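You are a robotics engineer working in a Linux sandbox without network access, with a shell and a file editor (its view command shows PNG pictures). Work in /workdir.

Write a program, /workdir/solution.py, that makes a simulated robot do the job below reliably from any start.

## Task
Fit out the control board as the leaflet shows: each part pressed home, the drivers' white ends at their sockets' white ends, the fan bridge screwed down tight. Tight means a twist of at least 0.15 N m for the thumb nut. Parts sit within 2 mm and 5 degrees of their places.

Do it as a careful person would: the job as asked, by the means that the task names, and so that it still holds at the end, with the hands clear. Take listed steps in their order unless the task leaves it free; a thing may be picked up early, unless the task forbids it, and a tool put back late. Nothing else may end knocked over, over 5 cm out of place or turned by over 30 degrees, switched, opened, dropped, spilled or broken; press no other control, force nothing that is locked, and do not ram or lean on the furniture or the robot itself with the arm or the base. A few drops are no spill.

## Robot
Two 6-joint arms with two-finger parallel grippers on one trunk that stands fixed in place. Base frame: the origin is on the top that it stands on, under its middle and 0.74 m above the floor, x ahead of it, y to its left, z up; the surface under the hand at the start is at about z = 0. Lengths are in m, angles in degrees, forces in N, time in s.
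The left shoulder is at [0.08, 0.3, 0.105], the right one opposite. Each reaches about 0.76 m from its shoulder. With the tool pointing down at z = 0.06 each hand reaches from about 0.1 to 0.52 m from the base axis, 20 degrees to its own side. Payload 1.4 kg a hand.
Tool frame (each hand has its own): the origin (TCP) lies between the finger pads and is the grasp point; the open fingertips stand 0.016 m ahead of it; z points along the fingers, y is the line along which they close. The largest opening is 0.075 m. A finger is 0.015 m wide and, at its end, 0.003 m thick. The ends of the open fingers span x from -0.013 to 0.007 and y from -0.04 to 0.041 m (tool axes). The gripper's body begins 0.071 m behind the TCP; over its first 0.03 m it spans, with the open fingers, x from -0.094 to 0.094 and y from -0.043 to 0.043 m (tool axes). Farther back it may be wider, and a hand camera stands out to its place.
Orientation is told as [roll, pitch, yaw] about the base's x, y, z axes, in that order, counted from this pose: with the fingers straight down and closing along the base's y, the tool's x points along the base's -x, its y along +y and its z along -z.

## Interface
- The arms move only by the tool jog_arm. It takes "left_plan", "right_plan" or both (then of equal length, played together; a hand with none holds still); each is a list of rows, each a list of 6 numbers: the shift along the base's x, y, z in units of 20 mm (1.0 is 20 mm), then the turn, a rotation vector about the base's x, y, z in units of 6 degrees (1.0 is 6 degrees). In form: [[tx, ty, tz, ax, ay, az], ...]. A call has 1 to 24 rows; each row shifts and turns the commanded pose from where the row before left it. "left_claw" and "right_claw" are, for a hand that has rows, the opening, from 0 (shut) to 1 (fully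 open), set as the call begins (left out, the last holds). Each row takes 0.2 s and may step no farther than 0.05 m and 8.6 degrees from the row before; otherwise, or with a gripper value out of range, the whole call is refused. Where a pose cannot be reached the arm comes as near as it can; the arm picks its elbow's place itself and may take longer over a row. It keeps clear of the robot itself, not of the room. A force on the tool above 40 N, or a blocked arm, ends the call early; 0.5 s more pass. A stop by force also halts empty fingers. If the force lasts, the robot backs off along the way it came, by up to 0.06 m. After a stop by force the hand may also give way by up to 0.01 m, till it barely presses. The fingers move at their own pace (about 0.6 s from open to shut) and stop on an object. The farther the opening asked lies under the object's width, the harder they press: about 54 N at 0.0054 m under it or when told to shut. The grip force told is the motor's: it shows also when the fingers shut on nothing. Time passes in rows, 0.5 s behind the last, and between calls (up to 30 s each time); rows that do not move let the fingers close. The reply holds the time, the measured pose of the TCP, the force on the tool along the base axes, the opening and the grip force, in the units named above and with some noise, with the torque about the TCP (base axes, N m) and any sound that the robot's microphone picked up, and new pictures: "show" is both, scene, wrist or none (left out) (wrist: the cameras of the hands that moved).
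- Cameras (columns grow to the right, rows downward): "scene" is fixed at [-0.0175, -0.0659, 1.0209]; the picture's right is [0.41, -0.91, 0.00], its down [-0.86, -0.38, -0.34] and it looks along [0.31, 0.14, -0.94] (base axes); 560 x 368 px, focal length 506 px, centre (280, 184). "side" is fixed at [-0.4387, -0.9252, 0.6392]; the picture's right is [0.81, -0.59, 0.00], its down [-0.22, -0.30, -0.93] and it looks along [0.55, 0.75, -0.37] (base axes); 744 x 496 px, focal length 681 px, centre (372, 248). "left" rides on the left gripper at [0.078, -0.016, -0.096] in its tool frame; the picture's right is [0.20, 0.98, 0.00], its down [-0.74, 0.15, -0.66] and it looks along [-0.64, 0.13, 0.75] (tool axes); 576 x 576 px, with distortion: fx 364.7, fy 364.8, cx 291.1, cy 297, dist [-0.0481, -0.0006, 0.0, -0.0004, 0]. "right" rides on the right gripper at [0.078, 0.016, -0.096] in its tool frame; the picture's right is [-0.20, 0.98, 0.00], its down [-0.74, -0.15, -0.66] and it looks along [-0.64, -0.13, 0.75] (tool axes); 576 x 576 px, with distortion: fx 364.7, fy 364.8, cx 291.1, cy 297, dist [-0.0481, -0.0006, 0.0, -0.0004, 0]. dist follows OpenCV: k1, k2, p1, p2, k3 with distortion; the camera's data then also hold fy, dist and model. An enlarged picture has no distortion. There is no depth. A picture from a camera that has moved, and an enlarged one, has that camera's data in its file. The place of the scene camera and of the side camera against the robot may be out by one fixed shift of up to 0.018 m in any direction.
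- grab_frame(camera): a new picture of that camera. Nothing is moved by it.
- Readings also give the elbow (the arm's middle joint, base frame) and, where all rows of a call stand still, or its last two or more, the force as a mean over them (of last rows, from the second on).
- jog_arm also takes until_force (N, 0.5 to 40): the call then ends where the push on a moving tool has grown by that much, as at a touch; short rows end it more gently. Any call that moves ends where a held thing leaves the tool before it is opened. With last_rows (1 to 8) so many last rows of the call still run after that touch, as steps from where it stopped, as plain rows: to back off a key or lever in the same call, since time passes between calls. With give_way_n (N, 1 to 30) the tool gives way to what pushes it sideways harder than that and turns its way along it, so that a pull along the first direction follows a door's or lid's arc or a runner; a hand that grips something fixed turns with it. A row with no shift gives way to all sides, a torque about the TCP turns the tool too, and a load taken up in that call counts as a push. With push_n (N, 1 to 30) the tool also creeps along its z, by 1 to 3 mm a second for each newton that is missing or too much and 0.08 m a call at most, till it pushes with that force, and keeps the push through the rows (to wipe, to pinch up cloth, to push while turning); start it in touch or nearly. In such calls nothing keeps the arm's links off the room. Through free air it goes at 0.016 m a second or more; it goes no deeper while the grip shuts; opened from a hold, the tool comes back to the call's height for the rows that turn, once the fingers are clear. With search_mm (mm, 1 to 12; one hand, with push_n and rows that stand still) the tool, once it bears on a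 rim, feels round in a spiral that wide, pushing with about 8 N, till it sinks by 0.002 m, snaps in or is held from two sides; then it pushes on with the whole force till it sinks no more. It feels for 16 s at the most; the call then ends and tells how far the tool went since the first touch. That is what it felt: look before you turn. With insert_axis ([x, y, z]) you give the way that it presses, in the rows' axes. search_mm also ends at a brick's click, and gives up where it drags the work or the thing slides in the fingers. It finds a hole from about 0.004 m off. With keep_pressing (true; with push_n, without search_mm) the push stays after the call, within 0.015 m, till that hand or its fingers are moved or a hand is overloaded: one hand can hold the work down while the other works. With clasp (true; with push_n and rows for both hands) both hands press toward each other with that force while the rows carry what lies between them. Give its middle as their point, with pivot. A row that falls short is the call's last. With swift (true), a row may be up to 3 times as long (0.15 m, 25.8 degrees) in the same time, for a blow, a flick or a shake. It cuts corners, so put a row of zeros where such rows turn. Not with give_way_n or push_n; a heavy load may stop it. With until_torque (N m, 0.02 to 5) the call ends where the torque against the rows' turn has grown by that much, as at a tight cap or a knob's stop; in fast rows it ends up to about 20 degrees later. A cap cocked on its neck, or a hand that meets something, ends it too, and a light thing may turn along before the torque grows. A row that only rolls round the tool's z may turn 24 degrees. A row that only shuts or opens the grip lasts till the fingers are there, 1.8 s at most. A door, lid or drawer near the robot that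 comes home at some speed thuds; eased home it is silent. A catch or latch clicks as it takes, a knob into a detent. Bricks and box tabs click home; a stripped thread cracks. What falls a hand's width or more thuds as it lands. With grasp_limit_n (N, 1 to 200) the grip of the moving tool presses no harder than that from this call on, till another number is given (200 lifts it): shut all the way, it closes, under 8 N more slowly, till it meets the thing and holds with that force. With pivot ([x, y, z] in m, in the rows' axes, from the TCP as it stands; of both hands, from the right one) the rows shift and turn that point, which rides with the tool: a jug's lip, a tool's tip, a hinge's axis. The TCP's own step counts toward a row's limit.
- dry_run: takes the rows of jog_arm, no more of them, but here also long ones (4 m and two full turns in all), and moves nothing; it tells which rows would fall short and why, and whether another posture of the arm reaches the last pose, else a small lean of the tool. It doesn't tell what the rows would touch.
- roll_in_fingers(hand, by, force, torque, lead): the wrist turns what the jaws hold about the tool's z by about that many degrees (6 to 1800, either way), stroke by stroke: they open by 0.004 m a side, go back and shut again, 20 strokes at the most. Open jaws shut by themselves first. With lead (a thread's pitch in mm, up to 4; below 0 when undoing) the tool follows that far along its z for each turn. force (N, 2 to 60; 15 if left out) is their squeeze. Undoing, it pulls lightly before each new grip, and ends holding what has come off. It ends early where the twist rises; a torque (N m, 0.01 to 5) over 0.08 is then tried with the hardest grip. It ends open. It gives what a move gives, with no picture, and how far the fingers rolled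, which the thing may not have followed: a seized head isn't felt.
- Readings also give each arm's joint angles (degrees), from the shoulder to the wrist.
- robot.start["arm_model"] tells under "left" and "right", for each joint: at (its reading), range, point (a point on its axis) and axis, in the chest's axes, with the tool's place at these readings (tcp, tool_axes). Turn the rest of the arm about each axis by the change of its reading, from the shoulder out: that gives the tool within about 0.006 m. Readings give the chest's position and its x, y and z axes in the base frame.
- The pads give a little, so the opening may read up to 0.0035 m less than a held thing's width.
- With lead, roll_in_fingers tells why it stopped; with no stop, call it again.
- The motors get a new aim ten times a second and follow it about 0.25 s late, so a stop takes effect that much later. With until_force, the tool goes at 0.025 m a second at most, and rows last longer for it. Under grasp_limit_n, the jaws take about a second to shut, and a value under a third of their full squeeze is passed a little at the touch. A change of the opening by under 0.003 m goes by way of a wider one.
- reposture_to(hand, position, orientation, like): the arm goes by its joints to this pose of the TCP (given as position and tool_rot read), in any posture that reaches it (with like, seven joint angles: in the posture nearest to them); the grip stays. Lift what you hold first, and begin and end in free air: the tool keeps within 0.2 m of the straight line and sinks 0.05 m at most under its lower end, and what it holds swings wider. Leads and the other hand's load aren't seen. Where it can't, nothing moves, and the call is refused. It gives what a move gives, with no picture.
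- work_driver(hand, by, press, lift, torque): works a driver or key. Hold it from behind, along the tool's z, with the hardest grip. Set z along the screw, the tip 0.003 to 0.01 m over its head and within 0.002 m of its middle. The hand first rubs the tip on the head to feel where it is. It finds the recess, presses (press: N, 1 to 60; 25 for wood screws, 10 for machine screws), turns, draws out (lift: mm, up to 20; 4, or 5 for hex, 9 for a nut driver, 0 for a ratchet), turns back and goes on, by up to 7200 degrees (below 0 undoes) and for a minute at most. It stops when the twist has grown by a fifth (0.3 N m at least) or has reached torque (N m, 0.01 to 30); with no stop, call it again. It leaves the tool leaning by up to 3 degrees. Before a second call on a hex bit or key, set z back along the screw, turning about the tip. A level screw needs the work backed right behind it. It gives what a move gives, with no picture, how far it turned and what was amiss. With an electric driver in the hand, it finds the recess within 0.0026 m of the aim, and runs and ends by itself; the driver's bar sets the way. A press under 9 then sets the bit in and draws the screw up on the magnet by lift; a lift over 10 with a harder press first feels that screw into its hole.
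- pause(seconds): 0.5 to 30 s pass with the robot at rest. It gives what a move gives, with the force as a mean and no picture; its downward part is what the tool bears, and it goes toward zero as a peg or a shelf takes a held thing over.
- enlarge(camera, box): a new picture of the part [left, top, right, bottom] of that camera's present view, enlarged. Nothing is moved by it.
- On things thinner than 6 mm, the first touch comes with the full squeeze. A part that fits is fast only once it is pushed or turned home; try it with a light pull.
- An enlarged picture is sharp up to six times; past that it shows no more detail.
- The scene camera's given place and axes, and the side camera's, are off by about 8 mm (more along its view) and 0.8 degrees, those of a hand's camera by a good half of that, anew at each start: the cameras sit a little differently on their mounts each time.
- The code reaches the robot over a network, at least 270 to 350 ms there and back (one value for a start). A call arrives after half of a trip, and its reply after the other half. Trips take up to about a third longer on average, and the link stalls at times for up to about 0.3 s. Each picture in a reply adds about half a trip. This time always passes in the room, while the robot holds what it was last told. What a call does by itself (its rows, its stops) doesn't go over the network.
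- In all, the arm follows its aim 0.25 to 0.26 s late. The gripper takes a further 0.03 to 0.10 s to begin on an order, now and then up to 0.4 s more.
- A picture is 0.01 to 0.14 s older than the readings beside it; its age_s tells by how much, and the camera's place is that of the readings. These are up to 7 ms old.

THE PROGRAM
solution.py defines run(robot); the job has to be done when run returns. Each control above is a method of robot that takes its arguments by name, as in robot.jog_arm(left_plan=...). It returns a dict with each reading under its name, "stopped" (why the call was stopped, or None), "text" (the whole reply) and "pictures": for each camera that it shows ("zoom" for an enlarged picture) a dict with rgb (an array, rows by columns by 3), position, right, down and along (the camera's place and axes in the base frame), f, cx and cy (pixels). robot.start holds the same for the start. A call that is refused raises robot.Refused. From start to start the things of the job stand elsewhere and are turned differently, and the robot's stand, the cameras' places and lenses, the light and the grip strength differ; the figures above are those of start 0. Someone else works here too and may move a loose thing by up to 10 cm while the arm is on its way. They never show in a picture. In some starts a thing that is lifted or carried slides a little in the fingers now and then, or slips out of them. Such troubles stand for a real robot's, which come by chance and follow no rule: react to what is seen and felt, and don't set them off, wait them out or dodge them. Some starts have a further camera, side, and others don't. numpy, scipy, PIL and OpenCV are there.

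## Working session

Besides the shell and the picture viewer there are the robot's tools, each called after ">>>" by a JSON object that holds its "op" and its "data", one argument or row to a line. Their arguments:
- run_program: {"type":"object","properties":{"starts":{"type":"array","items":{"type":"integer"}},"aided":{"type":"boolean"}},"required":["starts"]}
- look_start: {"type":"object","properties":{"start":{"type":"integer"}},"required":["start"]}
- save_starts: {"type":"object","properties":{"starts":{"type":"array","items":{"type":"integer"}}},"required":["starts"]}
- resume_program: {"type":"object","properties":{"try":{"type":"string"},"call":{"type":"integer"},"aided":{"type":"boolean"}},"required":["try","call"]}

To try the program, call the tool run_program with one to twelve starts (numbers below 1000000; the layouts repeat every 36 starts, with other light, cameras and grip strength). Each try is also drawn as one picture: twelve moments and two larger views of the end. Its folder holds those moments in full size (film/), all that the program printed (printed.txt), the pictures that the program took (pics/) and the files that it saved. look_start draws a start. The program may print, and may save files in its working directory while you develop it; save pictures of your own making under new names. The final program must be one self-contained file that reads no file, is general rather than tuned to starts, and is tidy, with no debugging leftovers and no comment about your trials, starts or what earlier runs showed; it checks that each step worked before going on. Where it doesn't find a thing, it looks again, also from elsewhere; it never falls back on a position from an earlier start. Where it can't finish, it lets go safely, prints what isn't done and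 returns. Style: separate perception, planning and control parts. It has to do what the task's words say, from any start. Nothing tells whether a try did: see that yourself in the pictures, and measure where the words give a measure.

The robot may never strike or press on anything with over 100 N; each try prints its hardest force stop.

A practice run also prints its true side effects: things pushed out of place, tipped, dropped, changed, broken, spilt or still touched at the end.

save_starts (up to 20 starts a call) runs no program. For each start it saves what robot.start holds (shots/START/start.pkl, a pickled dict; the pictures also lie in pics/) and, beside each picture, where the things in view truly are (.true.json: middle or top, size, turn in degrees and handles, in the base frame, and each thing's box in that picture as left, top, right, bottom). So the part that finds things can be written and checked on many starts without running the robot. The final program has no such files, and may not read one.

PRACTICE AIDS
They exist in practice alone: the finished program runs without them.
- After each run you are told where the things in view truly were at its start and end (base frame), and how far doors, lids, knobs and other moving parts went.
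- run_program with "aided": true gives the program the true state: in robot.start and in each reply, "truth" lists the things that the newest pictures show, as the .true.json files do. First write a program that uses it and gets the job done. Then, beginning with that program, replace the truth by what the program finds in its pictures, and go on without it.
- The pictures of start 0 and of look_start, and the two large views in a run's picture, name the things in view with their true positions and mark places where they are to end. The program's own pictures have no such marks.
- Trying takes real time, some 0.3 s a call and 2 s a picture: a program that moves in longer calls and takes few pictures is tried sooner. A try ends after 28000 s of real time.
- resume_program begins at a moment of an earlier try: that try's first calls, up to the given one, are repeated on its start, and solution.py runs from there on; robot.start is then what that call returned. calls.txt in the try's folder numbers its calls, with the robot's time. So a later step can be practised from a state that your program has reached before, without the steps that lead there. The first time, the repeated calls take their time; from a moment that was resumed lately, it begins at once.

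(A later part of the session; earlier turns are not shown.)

```bash
cd /workdir; cat src/70_job.py dev/hooks.py dev/e2.py dev/e1.py dev/env.py
```

```text
# ======================================================================================
# The job
# ======================================================================================

UNSEEN = [box_between(np.eye(4), (0, -600, 0), (700, 600, 45)),
          box_between(pose((470, 0, 0), rot(EY * 20)), (0, -800, 0), (200, 800, 330))]


class Fitter:
    def __init__(self, robot):
        self.arms = [Arm(robot, "left"), Arm(robot, "right")]
        self.calibration = Calibration([arm.model for arm in self.arms])
        self.parts, self.fixtures = [], list(UNSEEN)

    @property
    def board(self):
        return self.calibration.board

    def other(self, arm):
        return self.arms[arm is self.arms[0]]

    def parking(self, arm):
        return arm.kinematics.joints(pose((270, 420 * arm.reach.side, 170), rot(EZ * 25 * arm.reach.side) @ DOWN))

    def boxes(self, arm, without=(), parked=True):
        """Everything that this arm has to keep clear of."""
        other = self.other(arm)
        boxes = self.fixtures + other.reach.bulk(self.parking(other) if parked else other.q)
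        boxes += [box_between(pose(), (-55, -55, 0), (55, 55, 95)), box_between(pose((0, 0, 60), rot(EY * -19)), (-25, -25, 0), (20, 25, 600))]
        for each in self.arms:
            foot = pose((*each.kinematics.base[:2], 0))
            boxes += [box_between(foot, (-45, -45, 0), (55, 45, 140)), box_between(foot, (-40, -103, 0), (40, 103, 6))]
        if self.board is not None:
            boxes += solid_boxes(BOARD, self.board)
        return boxes + [bounding_box(part.kind.shape, part.pose) for part in self.parts if part not in without]

    def travel(self, arm, goal, opening=None):
        """Takes an arm through free air to these joints, after the other has got out of the way."""
        other = self.other(arm)
        for mover, joints, gap in ((other, self.parking(other), None), (arm, goal, opening)):
            if np.abs(mover.q - joints).max() > (5 if mover is other else 0):
                held = [mover.load[0]] if mover.load else []
                load = (held[0].kind.shape, mover.load[1]) if held else None
                hand = mover.reach.hand(max(mover.gap, gap or 0), load=load)
                way = mover.reach.route(mover.q, joints, hand, self.boxes(mover, held, parked=False))
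                if way is None:
                    raise Setback(f"no clear way for the {mover.side} arm")
                mover.trim = np.eye(4)
                mover.follow(way, 0.8 if held else 1.0, gap, dwell=1)

    def calibrate(self):
        for arm in self.arms:
            arm.restart_at(arm.q)
            view = arm.view()
            view.camera = arm.model.mount
            fit = fit_gripper(view, round(arm.gap))
            print(arm.side, "gripper", np.round(difference(fit.pose, np.eye(4)), 1), round(fit.support, 2))
            if fit.support > 0.45:
                self.calibration.add_mount(arm.model, fit)
        for arm in self.arms:
            seen, tried = 0, []
            while seen < 9 and len(tried) < 16:
                seen += self.sight_board(arm, seen, tried)
            if seen < 5:
                raise Setback("the board was not found")

    def sight_board(self, arm, seen, tried):
        """Looks at the board from where that teaches most; tells whether it was seen."""
        model = arm.model
        expected = pose((350, 0, BOARD_HEIGHT)) if self.board is None else self.board
        distances = (340,) if seen == 0 else (260, 340) if seen < 3 else (190, 260, 340)
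        tools, sights = arm.reach.viewpoints(expected[:3, 3], distances, self.boxes(arm), 40 if seen < 3 else 20)
        options = [(q, sight) for q, sight in zip(model.rough_joints(tools), sights)
                   if all(np.abs(q - earlier).max() > 15 for earlier in tried)]
        if seen == 0:
            q = min(options, key=lambda option: 200 * option[1][2] + 0.2 * np.abs(option[0] - arm.q).max())[0]
        else:
            def worth(option):
                far = np.abs(option[0] - arm.q).max()
                return np.linalg.slogdet(self.calibration.doubt(model, option[0]))[1] - (far / (25 * seen + 10)) ** 2
            q = max(options[::len(options) // 250 + 1], key=worth)[0]
        tried.append(q)
        self.travel(arm, q)
        doubt = 99 if self.board is None else 2.5 * np.sqrt(np.trace(self.calibration.doubt(model, arm.q)[:3, :3]))
        view = arm.view(expected[:3, 3], 115 + 1.5 * doubt)
        fit = find_board(view, expected, doubt, arm.blockers())
        print(arm.side, "board", np.round(arm.q), "doubt %.1f" % doubt, fit and (np.round(difference(fit.pose, expected), 1), round(fit.support, 2)))
        if fit:
            self.calibration.add_board(model, arm.q, arm.play, view.camera, fit)
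        return fit is not None

    def look_from_afar(self, arm, target):
        tools, sights = arm.reach.viewpoints(target, (220, 245, 280, 320), self.boxes(arm), 14)
        joints = arm.model.rough_joints(tools)
        cost = np.degrees(np.arccos(-sights[:, 2])) + 0.1 * np.abs(joints - arm.q).max(1) - 0.25 * (tools @ arm.model.mount)[:, 2, 3]
        self.travel(arm, joints[cost.argmin()])

    def blockers(self, arm, part, near):
        others = [(p.kind.shape, p.pose) for p in self.parts if p is not part and np.linalg.norm(p.middle - near) < 130]
        return arm.blockers() + others

    def close_views(self, arm, centre, size, part=None, count=2):
        """Enlarged views of a spot from near by, each from another side."""
        boxes = self.boxes(arm, [part]) + [box_between(pose(centre * (1, 1, 0)), (-size, -size, 0), (size, size, centre[2] + 20))]
        tools, sights = arm.reach.viewpoints(centre, (170, 200, 235) if size < 40 else (220, 260), boxes, 12)
        joints, views = arm.model.rough_joints(tools), []
        cost = (np.degrees(np.arccos(-sights[:, 2])) / 12 - 2.7) ** 2
        for _ in range(count if len(tools) else 0):
            k = np.argmin(cost + np.abs(joints - arm.q).max(1) / 40)
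            self.travel(arm, joints[k], FULL_OPENING)
            views.append((arm.view(centre, size + 16), self.blockers(arm, part, centre)))
            cost = cost + 12 * np.maximum(sights @ sights[k] - 0.55, 0)
        return views

    def planner(self, part):
        boxes = [self.boxes(arm, [part]) for arm in self.arms]
        spots = free_spots(boxes[0], part.middle, part.kind.shape.reach)
        return MovePlanner([arm.reach for arm in self.arms], part.kind, boxes, spots)

    def refit(self, arm, part):
        """Brings a part's pose up to date from where the arm stands."""
        view = arm.view(part.middle, part.kind.shape.reach + 8)
        prior = np.linalg.inv(loosened(part.covariance, 1.0, 0.7))
        fit = fit_shape(view, part.kind.shape, part.pose, prior, 3.5, self.blockers(arm, part, part.middle))
        print("  refit", np.round(difference(fit.pose, part.pose), 1), round(fit.support, 2), "low %.1f" % apply(fit.pose, part.kind.shape.corners)[:, 2].min())
        if fit.support < 0.45:
            raise Setback(f"the {part.kind.name} is no longer where it was")
        part.pose, part.covariance = fit.pose, np.linalg.inv(fit.information)

    def pick(self, arm, part, grasp, width):
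        opening = width + SPARE_OPENING
        tips = apply(part.pose @ grasp, [(-6, 0, 16), (6, 0, 16)])[:, 2].min()
        height = apply(part.pose, part.kind.shape.corners)[:, 2].max() - tips + 16
        self.travel(arm, arm.joints_for(shifted(part.pose @ grasp, EZ * height)), opening)
        self.refit(arm, part)
        goal = part.pose @ grasp
        arm.glide(shifted(goal, EZ * (height - 10)))
        arm.settle(shifted(goal, EZ * (height - 10)), tolerance=(1.5, 1.5, 3, 1.5, 1.5, 1.5), rounds=2)
        ready = arm.raised(goal, 3.0)
        arm.glide(ready, 0.15)
        arm.settle(ready, tolerance=(0.7, 0.7, 1.5, 1.2, 1.2, 1.5), rounds=3)
        for _ in range(2):
            above = arm.tool[2, 3] - goal[2, 3]
            if above > 0.5:
                arm.lower(above)
        print("  at grasp", np.round(difference(arm.tool, goal), 1), arm.force)
        arm.grip(0.0)
        print("  gap %.1f of %.1f" % (arm.gap, width), np.round(difference(arm.tool, goal), 1))
        if not width - 4.5 < arm.gap < width + 2:
            raise Setback(f"the {part.kind.name} was not gripped")
        arm.load = (part, inv(arm.tool) @ part.pose)
        arm.glide(shifted(arm.tool, EZ * 32))
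        self.measure_load(arm, arm.view(apply(arm.tool @ arm.load[1], part.kind.shape.centre), part.kind.shape.reach + 5), True)

    def measure_load(self, arm, view, fresh=False):
        part, held = arm.load
        view.camera, camera = arm.model.mount, view.camera
        prior = belief((1.5, 2, 1.0), (1.5, 4, 3)) if fresh else belief((0.5, 0.2, 0.5), (0.5, 1.5, 0.5))
        fit = fit_shape(view, part.kind.shape, held, prior, 3.0, [(gripper_shape(round(arm.gap)), np.eye(4))])
        view.camera = camera
        print("  in hand", np.round(difference(fit.pose, held), 2), round(fit.support, 2), "y %.2f" % apply(fit.pose, EZ * 6)[1], fit.spread())
        arm.load = (part, fit.pose)

    def register(self, arm, point, radius):
        """Trims the arm's pose by a view of the board round a point, and measures the load in the same view."""
        view = arm.view(point, radius)
        blockers = self.blockers(arm, arm.load and arm.load[0], point)
        if arm.load:
            self.measure_load(arm, view)
            blockers.append((arm.load[0].kind.shape, arm.tool @ arm.load[1]))
        fit = fit_shape(view, BOARD, self.board, belief(1.5, 0.3), 3.0, blockers)
        print("  board", np.round(apply(fit.pose @ inv(self.board), point) - point, 2), np.round(rotvec(fit.pose @ inv(self.board)), 2), round(fit.support, 2), fit.points)
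        if fit.support > 0.5:
            arm.trim = self.board @ inv(fit.pose) @ arm.trim

    def line_up(self, arm, seat):
        """Brings the load's pins just over their socket."""
        part = arm.load[0]
        entry = shifted(seat, EZ * part.kind.pins)
        self.travel(arm, arm.joints_for(shifted(entry @ inv(arm.load[1]), EZ * 16)))
        radius = part.kind.shape.reach + 22
        self.register(arm, entry[:3, 3], radius)
        for attempt in range(4):
            goal = arm.raised(entry @ inv(arm.load[1]), 3.0)
            tip = apply(arm.load[1], -EZ * part.kind.pins * (part.kind not in (BRIDGE, NUT)))
            if attempt == 0:
                arm.glide(shifted(goal, EZ * 2), 0.15)
            elif arm.settle(goal, tip, (0.4, 0.4, 1.5, 1.5, 1.5, 1.5), 0):
                break
            arm.settle(goal, tip, (0.3, 0.3, 1.2, 1.2, 1.2, 1.0))
            self.register(arm, entry[:3, 3], radius)
        print("  lined up", attempt, np.round(difference(arm.tool @ pose(tip), goal @ pose(tip)), 2))


# ---- development hooks ----
import pickle, time, sys
np.set_printoptions(precision=2, suppress=True, linewidth=170)
LOG = []
def log(tag, **k):
    LOG.append((tag, k))
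def pack(view):
    return dict(png=cv2.imencode('.png', np.uint8(np.clip(view.rgb, 0, 255)))[1], f=view.f, cx=view.centre[0] + .5, cy=view.centre[1] + .5, camera=view.camera.copy())
def save_log():
    pickle.dump(LOG, open('log.pkl', 'wb'))
class Spy:
    def __init__(s, robot):
        s.r = robot; s.start = robot.start; s.Refused = robot.Refused; s.n = 0; s.truth = {}; s.t0 = time.time(); s.clock = 0
        s.look(robot.start)
    def look(s, r):
        s.clock = r.get('clock', s.clock)
        if r.get('truth'): s.last_truth = r['truth']
    def __getattr__(s, name):
        if name.startswith('__') or name == 'last_truth': raise AttributeError(name)
        def call(**k):
            r = getattr(s.r, name)(**k); s.n += 1; s.look(r)
            extra = [l for l in r.get('text', '').split('\n') if l and not l.startswith(('left_', 'right_', 'chest', 'clock', 'left joints', 'right joints')) and 'times; it has' not in l]
            if extra: print('   [%d %s]' % (s.n, name), ' | '.join(extra)[:400])
            log('call', n=s.n, name=name, args=k, reply={a: b for a, b in r.items() if a not in ('pictures', 'text')})
            return r
        return call
_out = open('debug.txt', 'w', buffering=1)
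_print = print
def print(*a, **k): _print(*a, file=_out)
_fit_shape = fit_shape
SHOTS = [0]
def overlay(view, shape, where, blockers, name):
    im = np.clip(view.rgb[..., ::-1], 0, 255).astype(np.uint8).copy()
    for p in Outline(view, shape, where, 5, blockers).pixels: im[int(round(p[1])), int(round(p[0]))] = (255, 0, 255)
    SHOTS[0] += 1; cv2.imwrite('o%03d_%s.jpg' % (SHOTS[0], name), im); return SHOTS[0]
def fit_shape(view, shape, start, prior, reach=1.5, blockers=(), **k):
    fit = _fit_shape(view, shape, start, prior, reach, blockers, **k)
    caller = sys._getframe(1).f_code.co_name
    if caller in ('refit', 'measure_load', 'register', 'fit_load', 'verify'):
        n = overlay(view, shape, fit.pose, blockers, caller)
        log('fit', n=n, caller=caller, view=pack(view), start=start, prior=prior, pose=fit.pose, support=fit.support, blockers=[(NAMES.get(id(s), s), w) for s, w in blockers], shape=NAMES.get(id(shape)))
    return fit
KINDS_ALL = [BLUE_DRIVER, GOLD_DRIVER, BLUE_FUSE, RED_FUSE, RELAY, PLUG, BRIDGE, NUT]
NAMES = {id(k.shape): k.name for k in KINDS_ALL}; NAMES[id(BOARD)] = 'board'
for _g in range(-2, 80): NAMES[id(gripper_shape(_g))] = _g
TRUE_KINDS = {'stepper driver': [BLUE_DRIVER, GOLD_DRIVER], 'blade fuse': [BLUE_FUSE, RED_FUSE], 'plug-in relay': [RELAY], 'terminal plug': [PLUG], 'fan bridge': [BRIDGE], 'thumb nut': [NUT]}
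def start_number():
    return int(os.getcwd().split('start')[-1].split('_')[0])
def true_things():
    sys.path.insert(0, '/workdir/dev'); from truth import things
    return things(start_number() % 36)
def truth_world(F):
    F.fixtures = [box_between(pose((480, 0, 0), rot(EY * 25)), (0, -230, 0), (100, 230, 300))]
    for t in true_things():
        c = np.array(t['centre']) * 1000; h = np.array(t['size']) * 500
        if t['name'] in TRUE_KINDS:
            k = TRUE_KINDS[t['name']][0]; R = rot(EZ * t['yaw']) @ rot(EX * t['tilt'])
            p = Part(k, pose(c - R @ k.shape.centre, R), np.eye(6)); p.truth = t; F.parts.append(p)
        else: F.fixtures.append((pose(c, rot(EZ * t['yaw'])), h))
def inspect_true(F, p):
    arm = F.arms[int(p.middle[1] < 0)]
    views = F.close_views(arm, p.middle, p.kind.shape.reach, p)
    kinds = [k for k in TRUE_KINDS[p.truth['name']] if k.colour is None or likeness(views[0][0].rgb[150:426, 150:426], k.colour).sum() > 2500]
    found = identify(views, kinds, p.middle)
    log('inspect', views=[pack(v) for v, b in views], truth=p.truth)
    if not found: print('none', p.truth); return False
    q, ev, sup = found[0]
    print('inspect', q.kind.name, 'ev', np.round([f[1] for f in found[:5]]), 'sup %.2f' % sup, 'off', q.middle - p.middle, 'up', q.pose[2, :3], 'low %.1f' % apply(q.pose, q.kind.shape.corners)[:, 2].min())
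    p.kind, p.pose, p.covariance = q.kind, q.pose, q.covariance
    return True
import traceback
def run(robot):
    spy = Spy(robot); F = Fitter(spy)
    try:
        F.calibrate(); truth_world(F)
        free = [(n, k, F.board @ pose(p)) for step in STEPS for n, k, p in step]; done = collections.Counter()
        for p in sorted(F.parts, key=lambda p: list(TRUE_KINDS).index(p.truth['name'])):
            if p.kind in (BRIDGE, NUT) or done[p.truth['name']] >= 2 or (p.truth['tilt'] != 0 and p.truth['name'] != 'blade fuse'): continue
            try:
                if not inspect_true(F, p): continue
                place = [f for f in free if f[1] is p.kind][0]; seat = place[2]
                P = F.planner(p); P.spots = []; m = P.toward(p.pose, seat)
                if not np.isfinite(m.cost): print('no direct'); continue
                arm = F.arms[m.arm]; G = grasps_of(p.kind); g = G.poses[m.grasp]
                print('==', place[0], arm.side, 'cost %.1f' % m.cost, 'lean', np.degrees(np.arcsin((p.pose @ g)[2, 0])).round(), np.degrees(np.arcsin((m.target @ g)[2, 0])).round(), 'origin', inv(g)[:3, 3])
                F.pick(arm, p, g, G.widths[m.grasp]); F.line_up(arm, m.target)
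                state = lambda tag: print('  ', tag, 'part-seat', difference(arm.tool @ arm.load[1], m.target), 'F', arm.force, 'lead', arm.aim - arm.q, 'gap %.1f' % arm.gap)
                state('over')
                arm.lower((arm.tool @ arm.load[1])[2, 3] - m.target[2, 3] + 1.5); state('lowered')
                Kp = np.array([80, 80, 80, 40, 10, 10.])
                for force in (5, 10, 15, 20, 27):
                    J = np.degrees(arm.kinematics.jacobian(arm.q, (arm.tool @ arm.load[1])[:3, 3])[2]) / 1000
                    goal = arm.q + arm.slack() + np.degrees(-force * J / Kp)
                    arm.jog(np.r_[np.linspace(arm.aim, goal, 3)[1:], [goal] * 2]); state('push %d' % force)
                arm.jog(np.linspace(arm.aim, arm.q + arm.slack(), 4)); state('relaxed')
                F.register(arm, m.target[:3, 3], 40); state('seen')
                arm.grip(G.widths[m.grasp] + 6); arm.load = None
                p.pose = m.target; p.covariance = np.linalg.inv(belief(1.5, 2)); free.remove(place); done[p.truth['name']] += 1
                arm.glide(shifted(arm.tool, EZ * 35))
                F.register(arm, m.target[:3, 3], 45); F.refit(arm, p); print('   final', difference(p.pose, m.target))
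            except Setback as e:
                print('SETBACK', e)
                for arm in F.arms:
                    if arm.load or not arm.in_step or arm.tool[2, 3] < 60:
                        try: arm.grip(40)
                        except Setback: pass
                        arm.load = None; arm.restart_at(arm.reach.lifted(arm.q, EZ * 45))
        print('end', spy.n, spy.clock, time.time() - spy.t0)
    except Exception:
        print(traceback.format_exc())
    finally:
        save_log()
import collections
def run(robot):
    spy = Spy(robot); F = Fitter(spy)
    try:
        F.calibrate()
        print('calibrated', spy.n, 'clock', spy.clock, 'wall', time.time() - spy.t0, 'cpu', time.process_time())
        for a in F.arms: print(a.model.errors.reshape(6, 6))
        print(F.board[:3, 3], heading_of(F.board))
        log('board', board=F.board, errors=[a.model.errors for a in F.arms])
        for arm in F.arms[::-1]:
            s = arm.reach.side
            for x, y in ((180, 110), (420, 100), (420, 290), (210, 280)):
                F.look_from_afar(arm, np.array([x, y * s, 0.]))
                v = arm.view(); log('survey', side=arm.side, view=pack(v), tool=arm.tool, q=arm.q, gap=arm.gap)
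        print('surveyed', spy.n, 'clock', spy.clock, 'wall', time.time() - spy.t0)
        # settle test
        arm = F.arms[0]; goal = pose((300, 100, 90), DOWN); F.travel(arm, arm.joints_for(goal)); rng = np.random.default_rng(0)
        for k in range(6):
            g = shifted(goal, rng.uniform(-6, 6, 3)); n = spy.n
            arm.glide(g); e0 = difference(arm.tool, g)
            ok = arm.settle(g, tolerance=(.3, .3, 1, 1.2, 1.2, 1.2), rounds=7); print('settle', ok, spy.n - n, e0, difference(arm.tool, g))
        print(arm.lead)
    finally:
        save_log()
import sys,pickle,time,glob
sys.path.insert(0,'/workdir/dev')
for f in sorted(glob.glob('/workdir/src/*.py')): exec(compile(open(f).read(),f,'exec'))
from util import pics
from types import SimpleNamespace as NS
np.set_printoptions(precision=2,suppress=True,linewidth=170)
def unpack(p):
    return View(dict(rgb=cv2.imdecode(p['png'],1),f=p['f'],cx=p['cx'],cy=p['cy']),p['camera'])
def logof(run): return pickle.load(open(f'/workdir/runs/{run}/log.pkl','rb'))
def bgr(view): return np.clip(view.rgb[...,::-1],0,255).astype(np.uint8).copy()
def draw(view,shape,T,im=None,col=(0,255,255),blockers=()):
    im=bgr(view) if im is None else im
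    o=Outline(view,shape,T,3,blockers)
    for p in o.pixels: im[int(round(p[1])),int(round(p[0]))]=col
    return im
def tile(ims,c,out,sc=1):
    h=max(i.shape[0] for i in ims); w=max(i.shape[1] for i in ims); r=(len(ims)+c-1)//c
    m=np.zeros((r*h,c*w,3),np.uint8)
    for k,i in enumerate(ims): m[k//c*h:k//c*h+i.shape[0],k%c*w:k%c*w+i.shape[1]]=i
    cv2.imwrite(out,cv2.resize(m,None,fx=sc,fy=sc,interpolation=cv2.INTER_AREA))
import json
def picfile(f):
    p=json.load(open(f[:-4]+'.json')); p['rgb']=cv2.imread(f)[...,::-1].copy()
    for k in('position','right','down','along'): p[k]=np.array(p[k])
    return p
```

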